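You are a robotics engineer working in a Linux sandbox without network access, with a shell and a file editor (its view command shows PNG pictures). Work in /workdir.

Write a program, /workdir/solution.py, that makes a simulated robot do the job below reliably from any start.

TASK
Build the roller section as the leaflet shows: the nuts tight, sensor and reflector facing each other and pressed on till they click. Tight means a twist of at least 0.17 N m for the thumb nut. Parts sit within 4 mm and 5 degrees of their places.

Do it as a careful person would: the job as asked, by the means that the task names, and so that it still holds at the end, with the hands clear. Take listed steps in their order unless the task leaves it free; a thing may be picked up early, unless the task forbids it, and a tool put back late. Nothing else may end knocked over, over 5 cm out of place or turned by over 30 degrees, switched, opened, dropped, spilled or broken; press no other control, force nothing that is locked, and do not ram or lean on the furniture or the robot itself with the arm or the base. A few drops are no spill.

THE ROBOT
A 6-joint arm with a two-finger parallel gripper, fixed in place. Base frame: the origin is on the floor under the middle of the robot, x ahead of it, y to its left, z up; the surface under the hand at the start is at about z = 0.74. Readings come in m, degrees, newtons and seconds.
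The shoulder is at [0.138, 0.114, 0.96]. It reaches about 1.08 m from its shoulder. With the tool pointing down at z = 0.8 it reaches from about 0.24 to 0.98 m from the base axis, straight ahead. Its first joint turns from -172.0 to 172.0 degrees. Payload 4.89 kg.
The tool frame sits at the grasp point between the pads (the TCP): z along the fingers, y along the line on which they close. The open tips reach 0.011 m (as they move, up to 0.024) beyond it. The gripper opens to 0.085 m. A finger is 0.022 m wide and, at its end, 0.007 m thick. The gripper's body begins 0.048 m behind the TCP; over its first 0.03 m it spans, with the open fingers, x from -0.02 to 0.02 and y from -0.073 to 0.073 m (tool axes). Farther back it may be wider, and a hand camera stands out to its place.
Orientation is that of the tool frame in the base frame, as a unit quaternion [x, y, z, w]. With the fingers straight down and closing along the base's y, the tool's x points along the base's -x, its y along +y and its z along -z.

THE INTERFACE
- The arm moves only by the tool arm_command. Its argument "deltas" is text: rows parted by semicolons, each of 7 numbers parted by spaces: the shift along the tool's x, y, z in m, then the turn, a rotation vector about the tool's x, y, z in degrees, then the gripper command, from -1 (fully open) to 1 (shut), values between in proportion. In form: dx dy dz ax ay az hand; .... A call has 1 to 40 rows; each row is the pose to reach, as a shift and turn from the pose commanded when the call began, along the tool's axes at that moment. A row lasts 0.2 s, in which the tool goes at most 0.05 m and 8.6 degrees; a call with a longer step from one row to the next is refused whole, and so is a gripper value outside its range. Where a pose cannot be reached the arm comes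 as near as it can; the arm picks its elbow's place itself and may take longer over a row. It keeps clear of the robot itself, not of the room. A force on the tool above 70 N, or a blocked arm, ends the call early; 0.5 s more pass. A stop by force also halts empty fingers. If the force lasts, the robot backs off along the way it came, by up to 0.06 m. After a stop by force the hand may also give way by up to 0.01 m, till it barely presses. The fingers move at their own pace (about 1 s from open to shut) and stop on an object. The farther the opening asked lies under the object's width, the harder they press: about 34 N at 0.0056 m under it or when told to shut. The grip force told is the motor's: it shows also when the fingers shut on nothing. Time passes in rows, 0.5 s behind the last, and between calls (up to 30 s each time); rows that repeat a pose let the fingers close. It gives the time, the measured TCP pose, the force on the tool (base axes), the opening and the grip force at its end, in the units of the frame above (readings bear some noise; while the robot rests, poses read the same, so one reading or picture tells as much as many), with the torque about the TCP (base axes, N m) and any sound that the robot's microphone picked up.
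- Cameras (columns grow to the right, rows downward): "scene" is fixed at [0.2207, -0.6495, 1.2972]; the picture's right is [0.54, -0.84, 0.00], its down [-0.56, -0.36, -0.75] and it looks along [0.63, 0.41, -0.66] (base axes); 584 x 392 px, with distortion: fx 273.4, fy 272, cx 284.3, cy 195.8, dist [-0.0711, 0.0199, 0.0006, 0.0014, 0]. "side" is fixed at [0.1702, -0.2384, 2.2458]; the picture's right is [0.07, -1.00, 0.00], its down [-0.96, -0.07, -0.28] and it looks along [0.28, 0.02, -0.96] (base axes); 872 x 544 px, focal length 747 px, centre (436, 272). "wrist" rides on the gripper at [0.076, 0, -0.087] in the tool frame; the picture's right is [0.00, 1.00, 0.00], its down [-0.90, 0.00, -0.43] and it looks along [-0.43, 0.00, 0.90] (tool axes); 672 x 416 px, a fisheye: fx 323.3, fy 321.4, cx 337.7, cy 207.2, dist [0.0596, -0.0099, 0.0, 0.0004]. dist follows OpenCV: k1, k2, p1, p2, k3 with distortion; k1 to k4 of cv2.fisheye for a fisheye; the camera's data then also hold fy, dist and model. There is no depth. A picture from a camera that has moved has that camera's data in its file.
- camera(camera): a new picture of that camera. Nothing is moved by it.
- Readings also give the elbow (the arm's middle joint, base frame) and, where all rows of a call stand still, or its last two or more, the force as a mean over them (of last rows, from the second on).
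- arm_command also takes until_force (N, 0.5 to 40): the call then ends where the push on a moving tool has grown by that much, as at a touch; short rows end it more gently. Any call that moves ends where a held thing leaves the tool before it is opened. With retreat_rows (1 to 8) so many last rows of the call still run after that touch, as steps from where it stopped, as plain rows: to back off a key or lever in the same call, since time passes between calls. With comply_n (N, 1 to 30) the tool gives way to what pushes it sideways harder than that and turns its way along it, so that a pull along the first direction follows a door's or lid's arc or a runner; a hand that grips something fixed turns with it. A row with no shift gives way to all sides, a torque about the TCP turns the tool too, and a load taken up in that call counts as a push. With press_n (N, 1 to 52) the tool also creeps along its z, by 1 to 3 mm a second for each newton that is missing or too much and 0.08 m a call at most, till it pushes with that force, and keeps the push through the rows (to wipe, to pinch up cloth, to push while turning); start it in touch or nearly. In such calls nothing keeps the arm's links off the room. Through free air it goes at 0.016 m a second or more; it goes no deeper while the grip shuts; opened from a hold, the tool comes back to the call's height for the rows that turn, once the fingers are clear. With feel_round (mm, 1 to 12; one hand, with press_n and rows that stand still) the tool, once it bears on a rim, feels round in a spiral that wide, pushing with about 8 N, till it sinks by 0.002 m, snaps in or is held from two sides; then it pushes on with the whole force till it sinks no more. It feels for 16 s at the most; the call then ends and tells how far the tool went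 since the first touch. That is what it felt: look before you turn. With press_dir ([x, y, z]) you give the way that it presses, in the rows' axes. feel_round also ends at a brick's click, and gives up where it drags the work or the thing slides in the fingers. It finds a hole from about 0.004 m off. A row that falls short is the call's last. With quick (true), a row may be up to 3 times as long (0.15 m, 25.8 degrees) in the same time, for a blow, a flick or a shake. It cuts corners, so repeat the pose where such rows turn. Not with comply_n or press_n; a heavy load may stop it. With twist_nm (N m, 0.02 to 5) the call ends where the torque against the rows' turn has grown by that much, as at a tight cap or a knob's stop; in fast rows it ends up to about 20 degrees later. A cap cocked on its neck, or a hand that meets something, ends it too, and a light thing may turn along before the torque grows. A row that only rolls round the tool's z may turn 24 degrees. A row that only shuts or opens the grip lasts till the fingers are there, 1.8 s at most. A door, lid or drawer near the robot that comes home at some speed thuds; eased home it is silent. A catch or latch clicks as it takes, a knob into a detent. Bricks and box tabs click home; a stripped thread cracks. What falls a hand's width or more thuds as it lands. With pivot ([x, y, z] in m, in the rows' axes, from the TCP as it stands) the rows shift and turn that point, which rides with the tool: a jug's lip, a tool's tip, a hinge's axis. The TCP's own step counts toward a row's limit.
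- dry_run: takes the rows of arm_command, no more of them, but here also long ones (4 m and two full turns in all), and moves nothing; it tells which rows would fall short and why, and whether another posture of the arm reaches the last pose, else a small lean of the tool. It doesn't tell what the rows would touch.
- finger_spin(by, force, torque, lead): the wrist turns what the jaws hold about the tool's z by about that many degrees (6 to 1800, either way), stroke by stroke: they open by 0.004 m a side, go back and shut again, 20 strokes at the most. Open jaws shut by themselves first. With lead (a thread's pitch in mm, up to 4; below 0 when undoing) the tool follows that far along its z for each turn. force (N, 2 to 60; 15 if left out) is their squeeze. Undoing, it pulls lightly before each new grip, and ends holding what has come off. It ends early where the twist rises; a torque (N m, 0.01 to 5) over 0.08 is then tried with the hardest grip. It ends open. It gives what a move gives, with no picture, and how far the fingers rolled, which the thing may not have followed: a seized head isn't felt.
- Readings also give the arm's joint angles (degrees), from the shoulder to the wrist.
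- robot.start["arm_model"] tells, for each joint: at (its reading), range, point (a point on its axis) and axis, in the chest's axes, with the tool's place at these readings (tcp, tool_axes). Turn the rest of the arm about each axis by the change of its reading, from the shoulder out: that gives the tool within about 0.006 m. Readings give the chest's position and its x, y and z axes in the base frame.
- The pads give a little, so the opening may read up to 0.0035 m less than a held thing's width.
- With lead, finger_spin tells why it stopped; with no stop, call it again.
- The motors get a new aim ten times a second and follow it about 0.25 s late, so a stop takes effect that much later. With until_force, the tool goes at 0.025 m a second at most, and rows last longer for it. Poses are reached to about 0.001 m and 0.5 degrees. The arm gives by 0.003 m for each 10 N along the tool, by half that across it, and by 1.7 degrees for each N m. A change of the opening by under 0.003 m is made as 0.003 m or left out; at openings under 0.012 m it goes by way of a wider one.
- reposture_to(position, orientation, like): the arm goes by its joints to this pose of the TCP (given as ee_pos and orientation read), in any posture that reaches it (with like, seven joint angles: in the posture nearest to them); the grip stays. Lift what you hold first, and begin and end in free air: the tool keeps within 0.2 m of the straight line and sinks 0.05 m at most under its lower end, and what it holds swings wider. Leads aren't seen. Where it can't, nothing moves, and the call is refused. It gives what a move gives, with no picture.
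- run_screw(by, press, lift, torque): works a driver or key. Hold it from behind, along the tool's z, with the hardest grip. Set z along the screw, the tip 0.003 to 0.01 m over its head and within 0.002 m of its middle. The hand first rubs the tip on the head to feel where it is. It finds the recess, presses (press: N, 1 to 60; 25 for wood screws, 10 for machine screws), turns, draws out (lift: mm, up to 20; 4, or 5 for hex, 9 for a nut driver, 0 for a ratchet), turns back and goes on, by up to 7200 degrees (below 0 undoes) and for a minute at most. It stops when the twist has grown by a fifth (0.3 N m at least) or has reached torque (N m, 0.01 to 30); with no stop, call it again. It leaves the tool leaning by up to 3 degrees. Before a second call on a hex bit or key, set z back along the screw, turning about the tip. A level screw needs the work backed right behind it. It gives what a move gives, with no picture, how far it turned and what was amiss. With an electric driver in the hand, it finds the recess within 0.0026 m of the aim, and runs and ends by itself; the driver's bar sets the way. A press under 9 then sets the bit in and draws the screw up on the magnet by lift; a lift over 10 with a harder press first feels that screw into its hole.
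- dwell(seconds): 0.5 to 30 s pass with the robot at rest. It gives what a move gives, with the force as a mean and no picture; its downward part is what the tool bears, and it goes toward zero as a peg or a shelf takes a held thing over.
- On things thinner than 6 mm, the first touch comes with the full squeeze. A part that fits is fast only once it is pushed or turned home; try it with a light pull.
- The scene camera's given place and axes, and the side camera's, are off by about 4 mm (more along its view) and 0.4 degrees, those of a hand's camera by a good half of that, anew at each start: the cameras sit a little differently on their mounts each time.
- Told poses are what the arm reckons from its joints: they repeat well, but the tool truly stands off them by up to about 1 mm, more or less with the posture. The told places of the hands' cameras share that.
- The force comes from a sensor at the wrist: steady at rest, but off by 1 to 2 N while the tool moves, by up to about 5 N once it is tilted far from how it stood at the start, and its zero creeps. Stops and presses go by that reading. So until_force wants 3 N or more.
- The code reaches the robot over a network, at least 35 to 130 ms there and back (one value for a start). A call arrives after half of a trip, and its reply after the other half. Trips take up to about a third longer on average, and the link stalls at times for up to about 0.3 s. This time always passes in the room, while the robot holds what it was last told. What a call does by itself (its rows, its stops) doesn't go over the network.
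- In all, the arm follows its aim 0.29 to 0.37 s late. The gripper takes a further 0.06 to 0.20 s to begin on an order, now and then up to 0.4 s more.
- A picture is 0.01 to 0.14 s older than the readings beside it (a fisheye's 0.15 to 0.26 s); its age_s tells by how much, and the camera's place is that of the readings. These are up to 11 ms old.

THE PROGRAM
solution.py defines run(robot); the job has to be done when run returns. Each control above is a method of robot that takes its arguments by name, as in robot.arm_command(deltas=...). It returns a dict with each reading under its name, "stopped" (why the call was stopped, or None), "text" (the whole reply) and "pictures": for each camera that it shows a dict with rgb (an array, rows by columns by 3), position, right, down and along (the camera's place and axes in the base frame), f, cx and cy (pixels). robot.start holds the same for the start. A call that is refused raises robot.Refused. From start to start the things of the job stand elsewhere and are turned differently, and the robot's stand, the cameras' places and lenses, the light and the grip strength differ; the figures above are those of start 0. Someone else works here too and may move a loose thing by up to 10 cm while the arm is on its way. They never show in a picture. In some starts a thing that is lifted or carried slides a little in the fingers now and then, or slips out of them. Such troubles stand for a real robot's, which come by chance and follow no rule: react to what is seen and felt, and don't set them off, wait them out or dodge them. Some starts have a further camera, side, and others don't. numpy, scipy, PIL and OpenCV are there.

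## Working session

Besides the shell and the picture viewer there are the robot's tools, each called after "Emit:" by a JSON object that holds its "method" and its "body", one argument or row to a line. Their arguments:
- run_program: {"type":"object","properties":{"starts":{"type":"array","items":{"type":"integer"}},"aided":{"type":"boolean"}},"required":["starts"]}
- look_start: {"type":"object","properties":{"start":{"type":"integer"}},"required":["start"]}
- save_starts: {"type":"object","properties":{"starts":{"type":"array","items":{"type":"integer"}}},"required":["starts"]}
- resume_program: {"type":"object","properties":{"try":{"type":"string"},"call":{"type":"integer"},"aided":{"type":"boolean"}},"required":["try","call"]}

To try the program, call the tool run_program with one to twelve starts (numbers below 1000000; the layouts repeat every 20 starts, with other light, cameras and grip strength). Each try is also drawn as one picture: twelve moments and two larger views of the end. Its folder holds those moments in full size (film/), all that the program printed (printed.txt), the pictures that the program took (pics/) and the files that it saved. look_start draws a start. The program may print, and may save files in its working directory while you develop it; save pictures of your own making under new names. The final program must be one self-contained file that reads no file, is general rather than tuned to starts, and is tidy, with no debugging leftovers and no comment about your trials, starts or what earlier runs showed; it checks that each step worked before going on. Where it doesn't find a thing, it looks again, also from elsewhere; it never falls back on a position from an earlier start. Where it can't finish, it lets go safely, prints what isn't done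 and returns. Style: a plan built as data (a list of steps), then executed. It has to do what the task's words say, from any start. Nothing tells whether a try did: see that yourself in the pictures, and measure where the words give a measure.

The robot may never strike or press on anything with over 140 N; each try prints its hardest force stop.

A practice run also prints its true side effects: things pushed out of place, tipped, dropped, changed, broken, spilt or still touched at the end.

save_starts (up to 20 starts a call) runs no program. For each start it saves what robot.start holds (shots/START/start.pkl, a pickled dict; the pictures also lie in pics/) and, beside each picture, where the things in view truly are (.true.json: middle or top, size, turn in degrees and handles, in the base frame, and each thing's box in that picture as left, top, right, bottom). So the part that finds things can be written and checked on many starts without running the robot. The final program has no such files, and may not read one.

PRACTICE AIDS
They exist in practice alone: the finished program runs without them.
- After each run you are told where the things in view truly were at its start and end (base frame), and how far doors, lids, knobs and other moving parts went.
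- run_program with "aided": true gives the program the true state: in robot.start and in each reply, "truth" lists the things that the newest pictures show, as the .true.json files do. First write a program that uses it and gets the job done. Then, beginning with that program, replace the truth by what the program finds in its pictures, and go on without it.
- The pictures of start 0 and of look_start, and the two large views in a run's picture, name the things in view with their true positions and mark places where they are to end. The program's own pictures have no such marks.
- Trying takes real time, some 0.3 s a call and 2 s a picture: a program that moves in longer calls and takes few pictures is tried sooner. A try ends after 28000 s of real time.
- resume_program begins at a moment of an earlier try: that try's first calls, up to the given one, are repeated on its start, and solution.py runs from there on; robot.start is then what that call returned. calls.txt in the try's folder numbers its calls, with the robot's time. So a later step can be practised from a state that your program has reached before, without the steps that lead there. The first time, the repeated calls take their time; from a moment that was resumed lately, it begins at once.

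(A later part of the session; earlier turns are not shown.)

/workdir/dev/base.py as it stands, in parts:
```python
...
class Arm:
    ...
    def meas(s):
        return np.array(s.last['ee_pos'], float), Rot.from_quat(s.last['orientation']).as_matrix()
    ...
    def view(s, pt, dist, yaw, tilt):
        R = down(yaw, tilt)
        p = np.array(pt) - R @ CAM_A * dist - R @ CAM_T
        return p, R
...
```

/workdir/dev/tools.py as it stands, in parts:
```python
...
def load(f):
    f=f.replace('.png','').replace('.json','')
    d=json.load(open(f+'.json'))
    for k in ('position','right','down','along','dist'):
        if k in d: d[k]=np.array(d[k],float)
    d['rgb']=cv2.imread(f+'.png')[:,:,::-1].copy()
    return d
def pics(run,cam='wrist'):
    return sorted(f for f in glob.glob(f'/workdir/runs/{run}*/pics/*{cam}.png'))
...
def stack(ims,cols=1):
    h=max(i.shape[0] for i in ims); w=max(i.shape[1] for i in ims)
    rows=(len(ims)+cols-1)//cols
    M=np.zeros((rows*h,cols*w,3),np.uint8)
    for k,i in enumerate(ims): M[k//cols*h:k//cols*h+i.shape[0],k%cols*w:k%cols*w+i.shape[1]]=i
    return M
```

View /workdir/v/m.png

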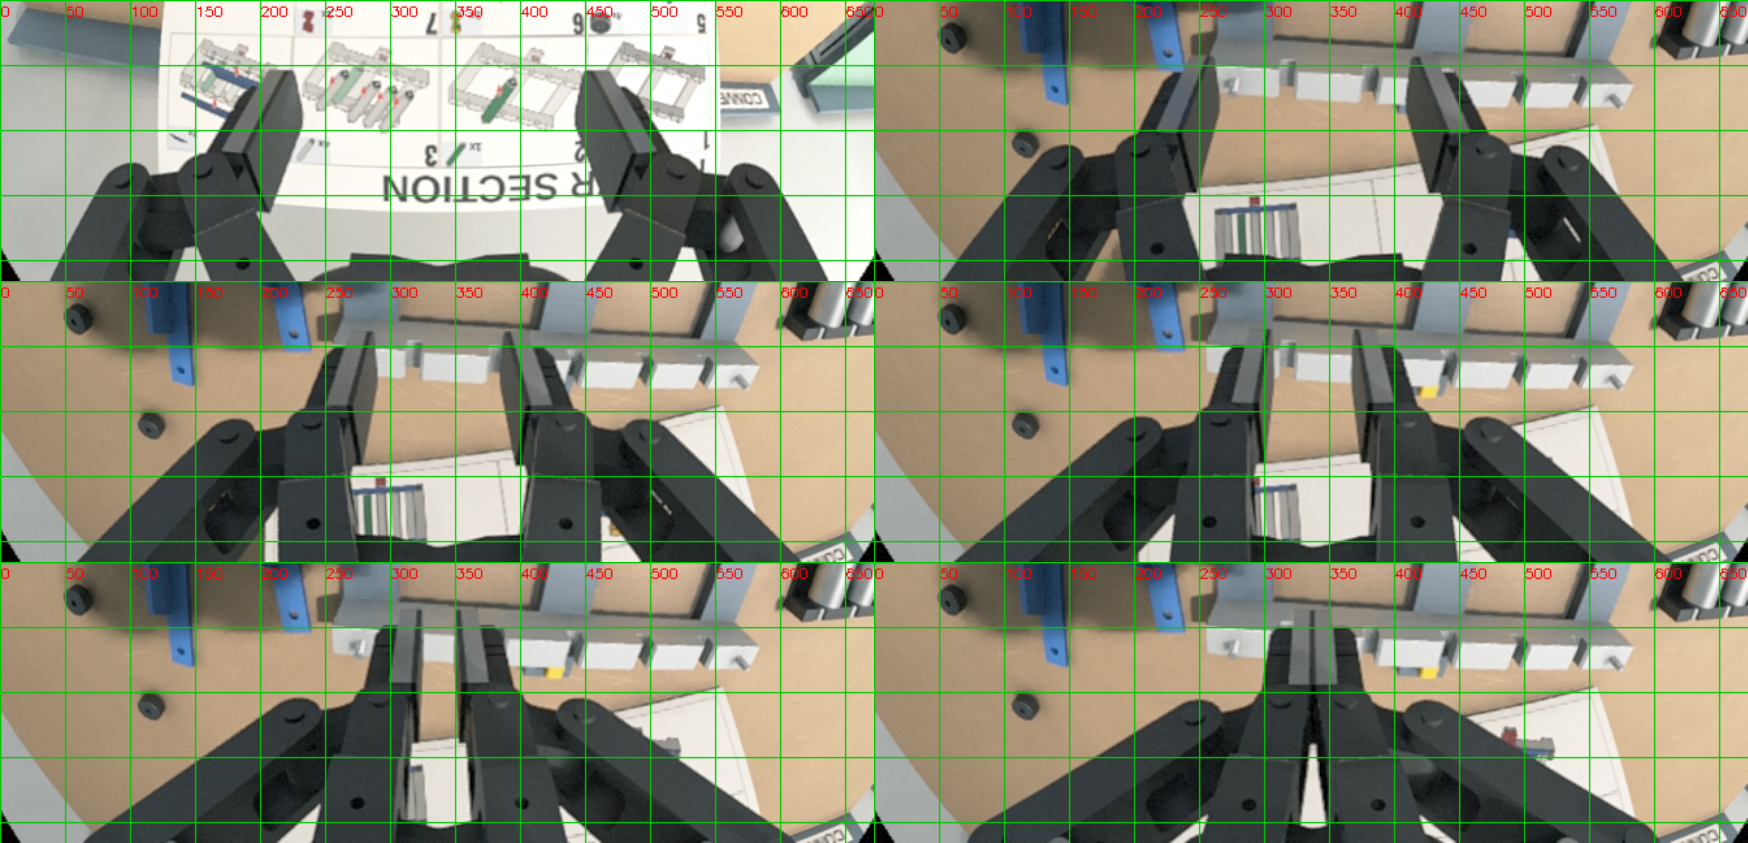

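```bash
cd /workdir; python3 - <<'EOF'
import pickle,numpy as np
from scipy.spatial.transform import Rotation as Rot
np.set_printoptions(precision=4,suppress=True,linewidth=200)
for i in range(20):
    s=pickle.load(open(f'shots/{i}/start.pkl','rb')); w=s['pictures']['wrist']
    R=Rot.from_quat(s['orientation']).as_matrix(); m=s['arm_model']
    Rm=np.array(m['tool_axes']).T
    C=np.array([w['right'],w['down'],w['along']]).T
    pts=np.array(m['point']); ax=np.array(m['axis'])
    print(i,R.T@(w['position']-s['ee_pos']),R.T@w['along'],Rm.T@w['along'],w['cx'],w['cy'],w['fy'],pts[0],s['chest position'],np.array(m['tcp'])+s['chest position']-s['ee_pos'], m['range'][6], m['range'][4])
EOF
mkdir -p src; cat > src/a_geometry.py <<'EOF'
"""Builds the roller section: rollers, side guides, thumb nuts, beam sensor and reflector.

Everything is found with the wrist camera, by fitting the parts' drawings to the edges in its
pictures. The job is a list of steps (make_plan), each of which checks its own result.
"""
import math
from dataclasses import dataclass, field

import cv2
import numpy as np
from scipy.spatial.transform import Rotation

MM = 1e-3
X, Y, Z = np.eye(3)


# ---------------------------------------------------------------- poses (4 x 4, metres, degrees)

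def shift(x=0.0, y=0.0, z=0.0):
    pose = np.eye(4)
    pose[:3, 3] = x, y, z
    return pose


def turn(axis, degrees):
    pose = np.eye(4)
    pose[:3, :3] = cv2.Rodrigues(np.asarray(axis, float) * math.radians(degrees))[0]
    return pose


def twist(step):
    """The pose for a shift (step[:3]) and a rotation vector in radians (step[3:])."""
    pose = shift(*step[:3])
    pose[:3, :3] = cv2.Rodrigues(np.array(step[3:6], float))[0]
    return pose


def untwist(pose):
    return np.r_[pose[:3, 3], Rotation.from_matrix(pose[:3, :3]).as_rotvec()]


def inverse(pose):
    result = np.eye(4)
    result[:3, :3] = pose[:3, :3].T
    result[:3, 3] = -pose[:3, :3].T @ pose[:3, 3]
    return result


def apply(pose, points):
    return np.asarray(points, float) @ pose[:3, :3].T + pose[:3, 3]


def flat(point, yaw=0.0):
    return shift(*point) @ turn(Z, yaw)


def raised(pose, height):
    return shift(z=height) @ pose


def heading(vector):
    return math.degrees(math.atan2(vector[1], vector[0]))


def wrap(degrees, period=360.0):
    return (degrees + period / 2) % period - period / 2


def gap(a, b):
    """Distance and angle between two poses."""
    step = untwist(inverse(a) @ b)
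    return np.linalg.norm(step[:3]), math.degrees(np.linalg.norm(step[3:]))


def unit(vectors):
    return vectors / (np.linalg.norm(vectors, axis=-1, keepdims=True) + 1e-12)


def hand_pose(point, yaw=0.0, lean=0.0):
    """Fingers down at point, the camera behind them as seen along yaw, the tips leaning forward."""
    return flat(point, yaw) @ turn(Y, 180.0 - lean)
EOF
cat > src/b_shapes.py <<'EOF'


# ---------------------------------------------------------------- shapes

def prism(outline, axis, low, high):
    """A convex solid: an anticlockwise outline (mm) drawn out along an axis, as planes and edges."""
    u, v = (axis + 1) % 3, (axis + 2) % 3
    ends = np.zeros((2, len(outline), 3))
    ends[:, :, [u, v]] = outline
    ends[0, :, axis], ends[1, :, axis] = low, high
    ends *= MM
    along = np.eye(3)[axis]
    normals = np.vstack([unit(np.cross(np.roll(ends[0], -1, 0) - ends[0], along)), -along, along])
    offsets = (normals * np.vstack([ends[0], ends[0, 0], ends[1, 0]])).sum(1)
    edges = [(end[i - 1], end[i]) for end in ends for i in range(len(outline))] + list(zip(*ends))
    return normals, offsets, edges


def box(x0, x1, y0, y1, z0, z1):
    return prism([(x0, y0), (x1, y0), (x1, y1), (x0, y1)], 2, z0, z1)


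def disc(radius, centre=(0, 0), corners=16):
    angles = np.arange(corners) * 2 * math.pi / corners
    return np.c_[np.cos(angles), np.sin(angles)] * radius + centre


class Shape:
    """A part's drawing: solids that hide things, and points along the edges that pictures show."""

    def __init__(self, solids=(), rods=(), holes=(), spacing=2.0):
        """Rods are (axis, centre, radius, low, high), holes (axis, centre, radius, level), in mm."""
        self.rods = rods
        self.spacing = spacing * MM
        bodies = list(solids) + [prism(disc(r, c), axis, low, high) for axis, c, r, low, high in rods]
        most = max(len(body[1]) for body in bodies)
        self.normals = np.array([np.resize(body[0], (most, 3)) for body in bodies])
        self.offsets = np.array([np.resize(body[1], most) for body in bodies])
        self.corners = np.array([p for body in bodies for edge in body[2] for p in edge])
        pieces = [self._creases(a, b) for solid in solids for a, b in solid[2]]
        rims = [(axis, c, r, level) for axis, c, r, low, high in rods for level in (low, high)]
        pieces += [self._rim(*rim) for rim in rims + list(holes)]
        self.points, self.tangents = (np.vstack(column) for column in zip(*pieces))

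    def _line(self, a, b):
        count = max(1, int(np.linalg.norm(b - a) / self.spacing))
        points = a + (np.arange(count)[:, None] + 0.5) / count * (b - a)
        return points, np.tile(unit(b - a), (count, 1))

    def _creases(self, a, b):
        """The part of a solid's edge that is still an edge once the solids are joined."""
        points, tangents = self._line(a, b)
        across = np.linalg.svd(tangents[:1])[2][1:]
        ring = disc(0.1 * MM, corners=24) @ cv2.Rodrigues(0.07 * Z)[0][:2, :2] @ across
        filled = self.holds((points[:, None] + ring).reshape(-1, 3)).reshape(len(points), -1).sum(1)
        keep = (abs(filled - 12) > 2) & (filled < 22)
        return points[keep], tangents[keep]

    def _rim(self, axis, centre, radius, level):
        u, v = (axis + 1) % 3, (axis + 2) % 3
        circle = disc(1.0, corners=max(20, int(2 * math.pi * radius * MM / self.spacing)))
        points, tangents = np.zeros((2, len(circle), 3))
        points[:, [u, v]], points[:, axis] = circle * radius + centre, level
        tangents[:, [v, u]] = circle * (1, -1)
        return points * MM, tangents

    def holds(self, points, margin=0.0):
        depth = np.einsum('sfk,nk->nsf', self.normals, points) - self.offsets
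        return (depth.max(2) < margin).any(1)

    def hides(self, points, eye, margin=-0.12 * MM):
        """Which points lie behind this shape as seen from eye."""
        start = self.normals @ eye - self.offsets - margin
        slope = (points - eye) @ self.normals.reshape(-1, 3).T
        slope = np.where(abs(slope) < 1e-12, 1e-12, slope).reshape(len(points), *self.offsets.shape)
        crossing = -start / slope
        enter = np.where(slope < 0, crossing, 0.0).max(2)
        leave = np.where(slope > 0, crossing, 1.0).min(2)
        return (enter < leave).any(1)

    def edges(self, eye):
        """Points and directions of the edges and outlines that can be seen from eye."""
        pieces = [(self.points, self.tangents)]
        for axis, centre, radius, low, high in self.rods:
            u, v = (axis + 1) % 3, (axis + 2) % 3
            towards = eye[[u, v]] / MM - centre
            if np.linalg.norm(towards) > 1.2 * radius:
                spread = math.acos(radius / np.linalg.norm(towards))
                for angle in math.atan2(towards[1], towards[0]) + np.array([-spread, spread]):
                    ends = np.zeros((2, 3))
                    ends[:, [u, v]] = np.add(centre, [radius * math.cos(angle), radius * math.sin(angle)])
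                    ends[:, axis] = low, high
                    pieces.append(self._line(*ends * MM))
        points, tangents = (np.vstack(column) for column in zip(*pieces))
        seen = ~self.hides(points, eye)
        return points[seen], tangents[seen]
EOF
cat > src/d_view.py <<'EOF'


# ---------------------------------------------------------------- pictures

# The left finger's outline in the wrist picture (columns from the middle, rows) by the opening.
FINGER_OPENINGS = (0.0, 0.040, 0.085)
FINGER_OUTLINES = np.array([
    [(0, 236), (0, 280), (0, 345), (0, 420), (258, 420), (100, 307), (42, 303), (35, 252), (18, 236)],
    [(48, 239), (46, 278), (63, 345), (60, 420), (279, 420), (166, 307), (106, 300), (94, 260), (68, 239)],
    [(110, 254), (103, 290), (128, 355), (96, 420), (303, 420), (246, 326), (172, 316), (158, 283), (131, 254)]])


class View:
    """A wrist picture with the place it was taken from."""

    def __init__(self, picture, opening, mount):
        self.rgb = np.ascontiguousarray(picture['rgb'])
        self.told = shift(*picture['position'])
        axes = np.array([picture['right'], picture['down'], picture['along']]).T
        self.told[:3, :3] = Rotation.from_matrix(axes).as_matrix()
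        self.pose = self.told @ mount
        self.focal = np.array([picture['f'], picture['fy']])
        self.centre = np.array([picture['cx'], picture['cy']])
        self.lens = np.array(picture['dist'], float)
        self.soft = np.sqrt(cv2.GaussianBlur(self.rgb.astype(np.float32), (0, 0), 0.7) + 6.0)
        self.clear = self._clear_of_hand(opening)

    def _clear_of_hand(self, opening):
        rows, columns = self.rgb.shape[:2]
        outline = np.apply_along_axis(lambda v: np.interp(opening, FINGER_OPENINGS, v), 0, FINGER_OUTLINES)
        hand = np.zeros((rows, columns), np.uint8)
        for side in (-1, 1):
            cv2.fillPoly(hand, [np.int32(outline * (side, 1) + (self.centre[0], 0))], 1)
        hand[394:, 200:-200] = 1
        hand = cv2.dilate(hand, cv2.getStructuringElement(cv2.MORPH_ELLIPSE, (19, 19)))
        v, u = np.mgrid[:rows, :columns]
        clear = (hand == 0) & (np.hypot(u - self.centre[0], v - self.centre[1]) < 368)
        clear[:3] = clear[-3:] = clear[:, :3] = clear[:, -3:] = False
        return clear

    @property
    def eye(self):
        return self.pose[:3, 3]

    def _bend(self, angle):
        return angle * (1 + np.polyval(np.r_[self.lens[::-1], 0], angle * angle))

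    def pixels(self, local):
        """Where points given in the camera's own axes show."""
        radius = np.hypot(local[..., 0], local[..., 1]) + 1e-12
        scale = self._bend(np.minimum(np.arctan2(radius, local[..., 2]), 1.6)) / radius
        return self.centre + self.focal * local[..., :2] * scale[..., None]

    def project(self, points):
        return self.pixels(apply(inverse(self.pose), points))

    def on_level(self, pixels, level):
        """The points at that height which the pixels show."""
        offset = (np.asarray(pixels, float) - self.centre) / self.focal
        radius = np.linalg.norm(offset, axis=-1, keepdims=True) + 1e-12
        angles = np.linspace(0, 1.6, 400)
        angle = np.interp(radius, self._bend(angles), angles)
        rays = np.concatenate([offset / radius * np.sin(angle), np.cos(angle)], -1) @ self.pose[:3, :3].T
        return self.eye + rays * (level - self.eye[2]) / np.minimum(rays[..., 2:], -1e-3)

    def shows(self, pixels):
        return sample(self.clear.view(np.uint8), pixels, cv2.INTER_NEAREST) > 0


def sample(image, pixels, mode=cv2.INTER_LINEAR):
    """The image's values at an array of pixel positions; zero outside the picture."""
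    listed = np.float32(pixels).reshape(-1, 2)
    grid = np.zeros((len(listed) // 1024 + 1, 1024, 2), np.float32)
    grid.reshape(-1, 2)[:len(listed)] = listed
    values = cv2.remap(image, grid, None, mode).reshape(-1, *image.shape[2:])
    return values[:len(listed)].reshape(*pixels.shape[:-1], *image.shape[2:])


@dataclass
class Matches:
    """Points of a drawing, each with the edge found in a picture along its normal."""
    points: np.ndarray
    normals: np.ndarray
    targets: np.ndarray
    weights: np.ndarray

    def errors(self, view, seen_from):
        """Pixel errors if the part has the pose seen_from in the camera's axes."""
        return (view.pixels(apply(seen_from, self.points)) * self.normals).sum(1) - self.targets


def match_edges(view, shape, pose, reach, image=None, hidden_by=(), floor=0.12):
    """For each visible edge point, the clearest edge within reach pixels across it."""
    points, tangents = shape.edges(apply(inverse(pose), view.eye))
    for other, place in hidden_by:
        if len(points):
            seen = ~other.hides(apply(inverse(place) @ pose, points), apply(inverse(place), view.eye), 0.7 * MM)
            points, tangents = points[seen], tangents[seen]
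    pixels = view.project(apply(pose, points))
    along = view.project(apply(pose, points + tangents * 0.2 * MM)) - pixels
    keep = view.shows(pixels) & (np.linalg.norm(along, axis=1) > 0.04)
    points, pixels, along = points[keep], pixels[keep], unit(along[keep])
    normals = along[:, ::-1] * (1, -1)
    steps = np.arange(-reach - 1.5, reach + 1.6, 0.5)
    lines = pixels[:, None] + steps[:, None] * normals[:, None]
    image = view.soft if image is None else image
    profile = sum(sample(image, lines + k * along[:, None], cv2.INTER_CUBIC) for k in (-1.2, 0, 1.2)) / 3
    profile = profile.reshape(len(points), len(steps), image.size // view.clear.size)
    slope = np.sqrt(((profile[:, 2:] - profile[:, :-2]) ** 2).mean(2)) * view.shows(lines[:, 1:-1])
    before, at, after, steps = slope[:, :-2], slope[:, 1:-1], slope[:, 2:], steps[2:-2]
    peaks = (at >= before) & (at > after) & (np.minimum(before, after) > 0) & (at > floor)
    merit = peaks * np.sqrt(at) * np.exp(-0.5 * (steps / (0.6 * reach)) ** 2)
    best = np.arange(len(points)), merit.argmax(1)
    before, at, after = before[best], at[best], after[best]
    offset = steps[best[1]] + 0.25 * (after - before) / np.maximum(2 * at - before - after, 1e-6)
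    weights = peaks[best] * np.minimum(at / (5 * floor), 1.0)
    return Matches(points, normals, (pixels * normals).sum(1) + offset * peaks[best], weights)


def solve(errors, start, weights, spread, scale, rounds=4):
    """Robust least squares; spread tells how far each unknown is expected to be from zero."""
    values = np.array(start, float)
    prior = np.diag(1 / np.square(spread))
    for _ in range(rounds):
        error = errors(values)
        slopes = np.array([errors(values + step) - error for step in np.eye(len(values)) * 1e-6]) / 1e-6
        weighted = slopes * weights / (1 + (error / scale) ** 2) ** 2
        values -= np.linalg.solve(weighted @ slopes.T + prior, weighted @ error + prior @ values)
    return values
EOF
cat > dev/core.py <<'EOF'
import glob,sys
sys.path.insert(0,'/workdir/dev')
exec(compile(''.join(open(f).read() for f in sorted(glob.glob('/workdir/src/*.py'))),'solution','exec'))
from tools import load,pics,stack
np.set_printoptions(precision=4,suppress=True,linewidth=200)
def draw(view,items,sc=2,crop=None,reach=None,gamma=0.8):
    im=cv2.resize((255*(view.rgb[:,:,::-1]/255.)**gamma).astype(np.uint8),None,fx=sc,fy=sc,interpolation=cv2.INTER_CUBIC)
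    for shape,pose in items:
        p,t=shape.edges(apply(inverse(pose),view.eye)); uv=view.project(apply(pose,p)); ok=view.shows(uv)
        for (u,v),o in zip(uv,ok):
            cv2.circle(im,(int(round(((u+.5)*sc-.5)*16)),int(round(((v+.5)*sc-.5)*16))),14,(0,255,0) if o else (0,0,255),-1,cv2.LINE_AA,4)
    if crop is not None:
        if isinstance(crop,int):
            c=view.project(apply(items[0][1],items[0][0].corners.mean(0))); c=np.clip(c,crop,np.array([672,416])-crop).astype(int); crop=(c[0]-crop,c[1]-crop,c[0]+crop,c[1]+crop)
        im=im[crop[1]*sc:crop[3]*sc,crop[0]*sc:crop[2]*sc]
    return im
EOF
cat > dev/meas.py <<'EOF'
from core import *
def frame_shape(d):
    S=[]
    for s in (-1,1):
        y0,y1=sorted((s*d['yi'],s*d['yo']))
        S.append(box(-d['L'],d['L'],y0,y1,d['zb'],d['zs']))
        cuts=[-d['L']]+[k*d['pitch']+e*d['sw'] for k in range(-2,3) for e in (-1,1)]+[d['L']]
        for i in range(6):
            a,b=cuts[2*i:2*i+2]; ca=d['ch'] if i>0 else 1e-3; cb=d['ch'] if i<5 else 1e-3
            S.append(prism([(d['zs'],a),(d['zt']-d['cv'],a),(d['zt'],a+ca),(d['zt'],b-cb),(d['zt']-d['cv'],b),(d['zs'],b)],1,y0,y1))
        x0,x1=sorted((s*d['xb'],s*d['L']))
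        S.append(box(x0,x1,-d['yo'],d['yo'],0,d['zb']))
    S.append(box(-d['mw'],d['mw'],-d['mr'],d['my'],0,d['zb']))
    S.append(box(-d['px'],d['px'],d['py']-d['pw'],d['py']+d['pw'],d['zb'],d['pz']))
    S.append(box(-d['rx'],d['rx'],-d['ry']-d['rw'],-d['ry']+d['rw'],d['zb'],d['rz']))
    rods=[(2,(a*d['sx'],b*d['sy']),d['sr'],d['zt'],d['sz']) for a in (-1,1) for b in (-1,1)]
    return Shape(S,rods,spacing=1.5)
def dimfit(maker,d,groups,reaches,fixed=(),spread_pose=(.02,.02,.002,1e-5,1e-5,.1),mounts=None,verbose=True,camspread=1):
    """groups: list of (views, pose). joint fit of dims, mounts, poses, per-view noise"""
    keys=[k for k in d if k not in fixed]
    mounts=[np.zeros(6) for g in groups] if mounts is None else mounts
    P=[np.zeros(6) for g in groups]; V=[[np.zeros(6) for v in g[0]] for g in groups]; d=dict(d); d0=dict(d)
    for reach in reaches:
        sh=maker(d); alts=[]
        for k in keys:
            e=dict(d); e[k]+=0.01; alts.append(maker(e))
        n=len(keys)+sum(12+6*len(g[0]) for g in groups)
        H=np.zeros((n,n)); b=np.zeros(n); x=np.zeros(n); sp=np.zeros(n); x[:len(keys)]=[d[k]-d0[k] for k in keys]; sp[:len(keys)]=3; o=len(keys); st=[]
        from scipy.spatial import cKDTree
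        for gi,(views,pose0) in enumerate(groups):
            x[o:o+6]=mounts[gi]; x[o+6:o+12]=P[gi]; sp[o:o+12]=[.003*camspread]*3+[.005*camspread]*3+list(spread_pose)
            for vi,v in enumerate(views):
                q=o+12+6*vi; x[q:q+6]=V[gi][vi]; sp[q:q+6]=[.00006]*3+[.0002]*3
                idx=np.r_[o:o+12,q:q+6]
                def rel(z): return inverse(v.told@twist(z[:6])@twist(z[12:18]))@pose0@twist(z[6:12])
                v.pose=v.told@twist(mounts[gi])@twist(V[gi][vi]); pose=pose0@twist(P[gi])
                m=match_edges(v,sh,pose,reach)
                if len(m.points)==0: continue
                z=x[idx]; e=m.errors(v,rel(z))
                J=np.zeros((len(e),n))
                for j in range(18):
                    zz=z.copy(); zz[j]+=1e-6; J[:,idx[j]]=(m.errors(v,rel(zz))-e)/1e-6
                eye=apply(inverse(pose),v.eye)
                for j,a in enumerate(alts):
                    hid=a.hides; a.hides=lambda p,e: np.zeros(len(p),bool); pa=a.edges(eye)[0]; a.hides=hid
                    dist,ii=cKDTree(pa).query(m.points); pp=np.where(dist[:,None]<5e-5,pa[ii],m.points)
                    J[:,j]=(Matches(pp,m.normals,m.targets,m.weights).errors(v,rel(z))-e)/0.01
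                w=m.weights/(1+(e/(0.3*reach))**2)**2
                H+=J.T@(J*w[:,None]); b+=J.T@(w*e); st.append((np.mean((abs(e)<0.7)&(m.weights>0)),np.median(abs(e[m.weights>0]))))
            o+=12+6*len(views)
        H+=np.diag(1/sp**2); b+=x/sp**2; x-=np.linalg.solve(H,b)
        for j,k in enumerate(keys): d[k]=d0[k]+x[j]
        o=len(keys)
        for gi,(views,pose0) in enumerate(groups):
            mounts[gi]=x[o:o+6]; P[gi]=x[o+6:o+12]
            for vi,v in enumerate(views): V[gi][vi]=x[o+12+6*vi:o+18+6*vi]; v.pose=v.told@twist(mounts[gi])@twist(V[gi][vi])
            o+=12+6*len(views)
        if verbose: print(reach,np.mean(st,0))
    print({k:round(float(v),2) for k,v in d.items()})
    for gi in range(len(groups)):
        print('mount',mounts[gi][:3]*1e3,np.degrees(mounts[gi][3:]),'pose',P[gi][:3]*1e3,np.degrees(P[gi][3:]))
        if verbose:
            for v in V[gi]: print('   ',(v[:3]*1e3).round(2),np.degrees(v[3:]).round(3))
    return d,mounts,[g[1]@twist(p) for g,p in zip(groups,P)]
if __name__=='__main__':
    d=dict(L=148,yi=82,yo=102,zb=10,zs=36,zt=48,pitch=50,sw=4.5,ch=1,cv=2,xb=112,mw=18,mr=140,my=140,px=6,pw=6,py=122,pz=25,rx=12,rw=3,ry=122,rz=25,sx=132,sy=92,sr=2.5,sz=61)
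    F=pics('003')[1:]; A=[View(load(F[i]),0.085,np.eye(4)) for i in (9,12,13,14,15,16,17,18)]
    F=pics('002'); B=[View(load(F[i]),0.085,np.eye(4)) for i in (0,1,3,4,5)]
    groups=[(A,flat((0.639,-0.056,0.74),0)),(B,flat((0.565,-0.156,0.74),-92))]
    d,mounts,poses=dimfit(frame_shape,d,groups,[10,8,6,6,4,4,3,3,2,2,2])
    import pickle; pickle.dump((d,mounts,poses),open('/workdir/dev/frame_fit.pkl','wb'))
    sh=frame_shape(d)
    cv2.imwrite('/workdir/v/m.png',stack([draw(A[2],[(sh,poses[0])],2,(100,30,600,380)),draw(A[5],[(sh,poses[0])],2,(50,120,650,420))]))
EOF
cd dev; time python3 meas.py
```

```text
0 [ 0.0753  0.0007 -0.0868] [-0.4289 -0.0009  0.9033] [-0.429  -0.      0.9033] 337.7 207.2 321.4 [0.06 0.   0.  ] [0.0001, -0.0001, 0.9601] [ 0.0001 -0.0003  0.0001] [-175.0, 175.0] [-66.0, 273.0]
1 [ 0.0765 -0.0001 -0.0866] [-0.4299  0.0009  0.9028] [-0.4296  0.0015  0.903 ] 337.7 207.2 321.4 [0.06 0.   0.  ] [0.0, 0.0001, 0.96] [-0.0002 -0.0002  0.    ] [-175.0, 175.0] [-66.0, 273.0]
2 [ 0.0759  0.0006 -0.0868] [-0.4308 -0.0001  0.9024] [-0.4307  0.0006  0.9024] 337.7 207.2 321.4 [0.06 0.   0.  ] [-0.0001, -0.0001, 0.96] [-0.0002 -0.0003 -0.    ] [-175.0, 175.0] [-66.0, 273.0]
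3 [ 0.0752  0.0002 -0.0868] [-0.4309  0.001   0.9024] [-0.4312  0.0005  0.9023] 337.7 207.2 321.4 [0.06 0.   0.  ] [0.0001, -0.0001, 0.9601] [-0.0001 -0.0004  0.0001] [-175.0, 175.0] [-66.0, 273.0]
4 [ 0.0756  0.0005 -0.0867] [-0.4291 -0.0004  0.9033] [-0.4293 -0.0003  0.9032] 337.7 207.2 321.4 [0.06 0.   0.  ] [0.0, -0.0001, 0.96] [-0.0001  0.     -0.0001] [-175.0, 175.0] [-66.0, 273.0]
5 [ 0.075   0.0004 -0.0868] [-0.4309  0.0006  0.9024] [-0.4307  0.0007  0.9025] 337.7 207.2 321.4 [0.06 0.   0.  ] [-0.0, -0.0001, 0.9602] [-0.0001  0.      0.0002] [-175.0, 175.0] [-66.0, 273.0]
6 [ 0.0755  0.0011 -0.0867] [-0.4294  0.      0.9031] [-0.4296  0.0006  0.903 ] 337.7 207.2 321.4 [0.06 0.   0.  ] [0.0, -0.0001, 0.96] [-0.0001  0.     -0.0001] [-175.0, 175.0] [-66.0, 273.0]
7 [ 0.0749 -0.0001 -0.0872] [-0.4291 -0.0015  0.9033] [-0.43   -0.0007  0.9028] 337.7 207.2 321.4 [0.06 0.   0.  ] [-0.0, 0.0, 0.9599] [ 0.0001 -0.0002  0.0001] [-175.0, 175.0] [-66.0, 273.0]
8 [ 0.0759 -0.0008 -0.0866] [-0.4309  0.001   0.9024] [-0.4303  0.0011  0.9027] 337.7 207.2 321.4 [0.06 0.   0.  ] [-0.0001, 0.0001, 0.9601] [-0.0005 -0.0001  0.    ] [-175.0, 175.0] [-66.0, 273.0]
9 [ 0.0755  0.0007 -0.0869] [-0.4304 -0.0003  0.9026] [-0.431  -0.0006  0.9023] 337.7 207.2 321.4 [0.06 0.   0.  ] [0.0001, -0.0001, 0.96] [ 0.0001 -0.0001  0.    ] [-175.0, 175.0] [-66.0, 273.0]
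10 [ 0.0765  0.0003 -0.087 ] [-0.4303 -0.0009  0.9027] [-0.4304 -0.0012  0.9027] 337.7 207.2 321.4 [0.06 0.   0.  ] [0.0001, 0.0001, 0.9601] [-0.0001  0.      0.0001] [-175.0, 175.0] [-66.0, 273.0]
11 [ 0.0755  0.0007 -0.0866] [-0.4284 -0.0001  0.9036] [-0.4289 -0.0003  0.9033] 337.7 207.2 321.4 [0.06 0.   0.  ] [-0.0003, -0.0, 0.9598] [-0.0002 -0.0001 -0.0004] [-175.0, 175.0] [-66.0, 273.0]
12 [ 0.0752  0.0008 -0.0869] [-0.431  -0.0001  0.9023] [-0.4311  0.0007  0.9023] 337.7 207.2 321.4 [0.06 0.   0.  ] [0.0001, 0.0001, 0.96] [ 0.0002  0.0001 -0.0001] [-175.0, 175.0] [-66.0, 273.0]
13 [ 0.0752 -0.0001 -0.0869] [-0.4299  0.0003  0.9029] [-0.4297 -0.0006  0.903 ] 337.7 207.2 321.4 [0.06 0.   0.  ] [-0.0, 0.0001, 0.96] [-0.0001  0.      0.0001] [-175.0, 175.0] [-66.0, 273.0]
14 [ 0.076  -0.0008 -0.0868] [-0.4299 -0.0011  0.9029] [-0.4293 -0.0003  0.9032] 337.7 207.2 321.4 [0.06 0.   0.  ] [-0.0, -0.0001, 0.9597] [-0.0002 -0.0003 -0.0004] [-175.0, 175.0] [-66.0, 273.0]
15 [ 0.0763  0.0006 -0.0868] [-0.4302 -0.001   0.9027] [-0.4301 -0.      0.9027] 337.7 207.2 321.4 [0.06 0.   0.  ] [0.0, 0.0, 0.96] [-0.0001 -0.0003 -0.0001] [-175.0, 175.0] [-66.0, 273.0]
16 [ 0.0761 -0.0004 -0.0867] [-0.4302 -0.0007  0.9028] [-0.4298 -0.0013  0.903 ] 337.7 207.2 321.4 [0.06 0.   0.  ] [-0.0002, -0.0002, 0.9601] [-0.0002 -0.0003  0.0001] [-175.0, 175.0] [-66.0, 273.0]
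17 [ 0.0764 -0.0003 -0.0868] [-0.4311 -0.0009  0.9023] [-0.4317  0.0002  0.902 ] 337.7 207.2 321.4 [0.06 0.   0.  ] [0.0001, 0.0002, 0.96] [ 0.0002 -0.      0.0001] [-175.0, 175.0] [-66.0, 273.0]
18 [ 0.0755  0.0008 -0.0869] [-0.4305  0.0019  0.9025] [-0.4311  0.0016  0.9022] 337.7 207.2 321.4 [0.06 0.   0.  ] [0.0, 0.0, 0.9599] [0.     0.0001 0.0001] [-175.0, 175.0] [-66.0, 273.0]
19 [ 0.0751 -0.0004 -0.0868] [-0.4303 -0.0009  0.9028] [-0.431  -0.0007  0.9024] 337.7 207.2 321.4 [0.06 0.   0.  ] [-0.0, 0.0001, 0.9599] [-0.0001  0.0001  0.    ] [-175.0, 175.0] [-66.0, 273.0]
10 [0.1859 2.1153]
8 [0.3338 1.2156]
6 [0.52  0.711]
6 [0.654  0.4779]
4 [0.7547 0.3558]
4 [0.7926 0.312 ]
3 [0.8092 0.2939]
3 [0.809  0.2905]
2 [0.8141 0.2841]
2 [0.8171 0.2799]
2 [0.8164 0.2792]
{'L': 147.56, 'yi': 82.96, 'yo': 103.05, 'zb': 11.0, 'zs': 33.58, 'zt': 45.67, 'pitch': 49.48, 'sw': 4.58, 'ch': -0.19, 'cv': 2.46, 'xb': 111.93, 'mw': 17.75, 'mr': 139.83, 'my': 139.82, 'px': 5.94, 'pw': 5.99, 'py': 123.87, 'pz': 24.38, 'rx': 10.86, 'rw': 2.7, 'ry': 120.25, 'rz': 19.61, 'sx': 129.96, 'sy': 92.34, 'sr': 2.18, 'sz': 59.86}
mount [ 0.6837 -2.3975  4.2558] [-0.1948  0.2743 -0.1984] pose [-0.8309 -0.5357  0.7498] [-0.      0.     -0.0818]
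    [-0.07  0.02  0.04] [-0.004 -0.011 -0.009]
    [-0.   -0.03  0.07] [ 0.004  0.001 -0.007]
    [-0.06 -0.05 -0.04] [ 0.008 -0.011 -0.002]
    [-0.02  0.02 -0.11] [-0.004 -0.004  0.005]
    [-0.01  0.14  0.05] [-0.02  -0.007  0.002]
    [ 0.09 -0.12  0.01] [ 0.019  0.014 -0.004]
    [ 0.04  0.05 -0.  ] [-0.006  0.006  0.002]
    [ 0.04 -0.03 -0.01] [0.002 0.012 0.013]
mount [-0.5672  0.1713  1.5062] [ 0.1507  0.0341 -0.128 ] pose [-2.1765  0.1839  0.2072] [ 0.     -0.      0.2514]
    [0.04 0.01 0.02] [-0.004  0.014 -0.   ]
    [ 0.03 -0.01  0.02] [0.002 0.005 0.008]
    [ 0.02 -0.   -0.03] [-0.001  0.002 -0.   ]
    [0.04 0.01 0.04] [-0.001  0.004 -0.002]
    [-0.13  0.   -0.05] [ 0.004 -0.025 -0.005]
real	5m17.012s
user	5m18.514s
sys	0m1.839s
```

View /workdir/v/m.png

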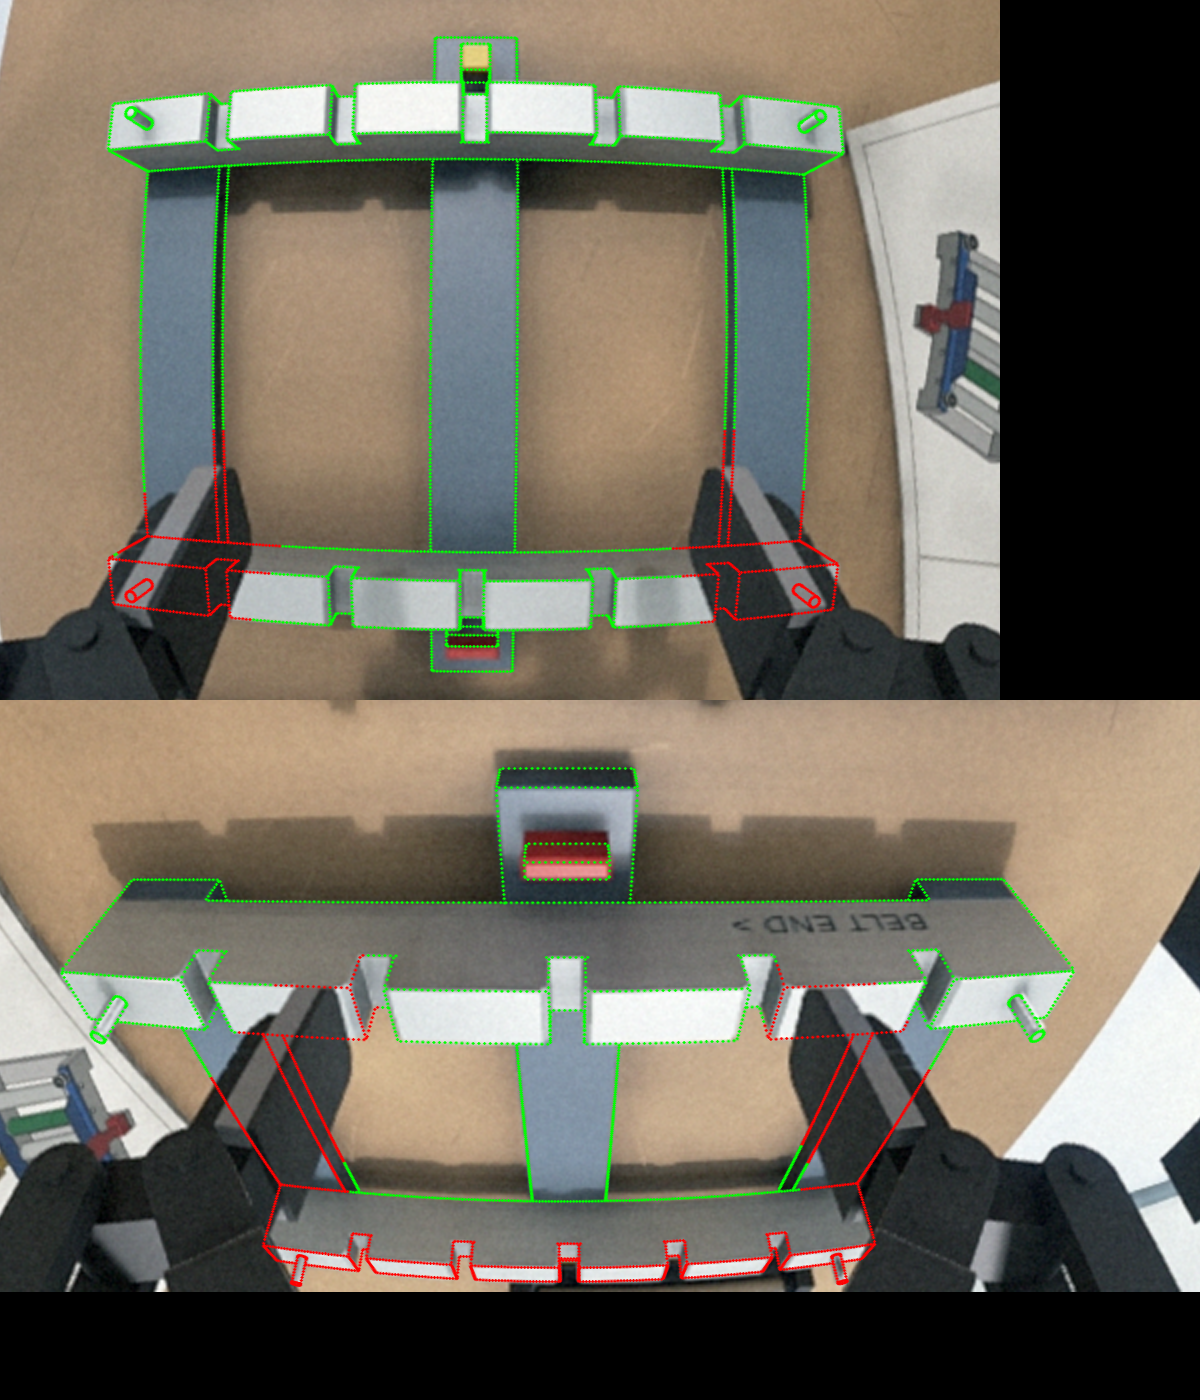

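```bash
cd /workdir; python3 - <<'EOF'
s=open('src/b_shapes.py').read()
a=s.index("    def holds(");b=s.index("    def edges(")
s=s[:a]+'''    def holds(self, points, margin=0.0):
        near = (points[:, None] > self.low - margin) & (points[:, None] < self.high + margin)
        which, solid = np.nonzero(near.all(2))
        depth = (self.normals[solid] * points[which, None]).sum(2) - self.offsets[solid]
        return np.bincount(which, depth.max(1, initial=-1) < margin, len(points)) > 0

    def hides(self, points, eye, margin=-0.12 * MM):
        """Which points lie behind this shape as seen from eye."""
        rays = points - eye + 1e-10
        enter, leave = 0.0, 1.0
        for k in range(3):
            first = np.outer(1 / rays[:, k], self.low[:, k] - margin - eye[k])
            second = np.outer(1 / rays[:, k], self.high[:, k] + margin - eye[k])
            enter = np.maximum(enter, np.minimum(first, second))
            leave = np.minimum(leave, np.maximum(first, second))
        which, solid = np.nonzero(enter < leave)
        slope = np.einsum('nfk,nk->nf', self.normals[solid], rays[which]) + 1e-14
        crossing = (self.offsets + margin - self.normals @ eye)[solid] / slope
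        enter = np.where(slope < 0, crossing, 0.0).max(1, initial=0.0)
        leave = np.where(slope > 0, crossing, 1.0).min(1, initial=1.0)
        return np.bincount(which, enter < leave, len(points)) > 0

'''+s[b:]
s=s.replace("""        self.corners = np.array([p for body in bodies for edge in body[2] for p in edge])
""","""        corners = [np.reshape(body[2], (-1, 3)) for body in bodies]
        self.corners = np.unique(np.vstack(corners), axis=0)
        self.low, self.high = np.array([c.min(0) for c in corners]), np.array([c.max(0) for c in corners])
""")
s=s.replace("prism(disc(r, c), axis","prism(disc(r, c, 12), axis")
open('src/b_shapes.py','w').write(s)
s=open('dev/meas.py').read()
s=s.replace("Shape(S,rods,spacing=1.5)","Shape(S,rods,spacing=2.3)")
s=s.replace("d=dict(L=148,yi=82,yo=102,zb=10,zs=36,zt=48,pitch=50,sw=4.5,ch=1,cv=2,xb=112,mw=18,mr=140,my=140,px=6,pw=6,py=122,pz=25,rx=12,rw=3,ry=122,rz=25,sx=132,sy=92,sr=2.5,sz=61)","d=dict(L=148,yi=83,yo=103,zb=11,zs=34,zt=46,pitch=50,sw=4.4,ch=1,cv=3,xb=112,mw=18,mr=140,my=140,px=6,pw=6,py=124,pz=24.5,rx=11,rw=2.7,ry=124,rz=24.5,sx=130,sy=93,sr=2.5,sz=60.5)")
s=s.replace("groups=[(A,flat((0.639,-0.056,0.74),0)),(B,flat((0.565,-0.156,0.74),-92))]","groups=[(A,flat((0.6382,-0.0565,0.7405),-0.08)),(B,flat((0.5652,-0.1538,0.74),-91.75))]")
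s=s.replace("[10,8,6,6,4,4,3,3,2,2,2])","[3,2,2,1.5,1.5],mounts=[np.r_[np.array([0.68,-2.4,4.25])*1e-3,np.radians([-.19,.27,-.2])],np.r_[np.array([-0.57,.17,1.5])*1e-3,np.radians([.15,.03,-.13])]])")
s=s.replace("[.00006]*3+[.0002]*3","[.0001]*3+[.0003]*3")
s=s.replace("[draw(A[2],[(sh,poses[0])],2,(100,30,600,380)),draw(A[5],[(sh,poses[0])],2,(50,120,650,420))]","[draw(A[5],[(sh,poses[0])],5,(70,180,400,300)),draw(A[7],[(sh,poses[0])],5,(70,170,400,300))]")
open('dev/meas.py','w').write(s)
EOF
cd dev; export OMP_NUM_THREADS=1 OPENBLAS_NUM_THREADS=1; time python3 meas.py
```

```text
3 [0.7616 0.3499]
2 [0.8053 0.2898]
2 [0.8184 0.2815]
1.5 [0.8251 0.2704]
1.5 [0.8264 0.2699]
{'L': 147.59, 'yi': 82.98, 'yo': 103.01, 'zb': 11.02, 'zs': 33.78, 'zt': 45.9, 'pitch': 50.04, 'sw': 4.52, 'ch': 1.42, 'cv': 3.53, 'xb': 111.96, 'mw': 17.81, 'mr': 139.78, 'my': 139.79, 'px': 5.97, 'pw': 6.05, 'py': 123.89, 'pz': 24.35, 'rx': 10.89, 'rw': 3.0, 'ry': 123.99, 'rz': 23.82, 'sx': 130.17, 'sy': 93.02, 'sr': 2.41, 'sz': 60.28}
mount [ 0.6105 -2.5431  4.3789] [-0.2227  0.2899 -0.2144] pose [ 0.039  -0.0442  0.0589] [-0.      0.      0.0151]
    [-0.12  0.03  0.04] [-0.004 -0.012 -0.005]
    [-0.   -0.03  0.08] [ 0.003  0.002 -0.01 ]
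    [-0.05 -0.04 -0.07] [ 0.007 -0.008 -0.001]
    [-0.03  0.02 -0.14] [-0.004 -0.006  0.002]
    [0.05 0.15 0.08] [-0.018 -0.006  0.004]
    [ 0.08 -0.11  0.01] [ 0.016  0.01  -0.003]
    [ 0.01 -0.    0.01] [-0.002  0.006  0.001]
    [ 0.07 -0.01 -0.  ] [0.001 0.014 0.011]
mount [-0.2482  0.2508  1.5773] [ 0.1545  0.0448 -0.1228] pose [-0.3491  0.1222  0.1175] [ 0.     -0.     -0.0081]
    [0.05 0.02 0.01] [-0.005  0.013 -0.001]
    [ 0.04 -0.01  0.01] [0.002 0.004 0.008]
    [ 0.03 -0.   -0.03] [0.001 0.002 0.002]
    [0.02 0.   0.06] [-0.     0.003 -0.004]
    [-0.13 -0.   -0.05] [ 0.003 -0.022 -0.005]
real	0m24.341s
user	0m22.995s
sys	0m0.266s
```

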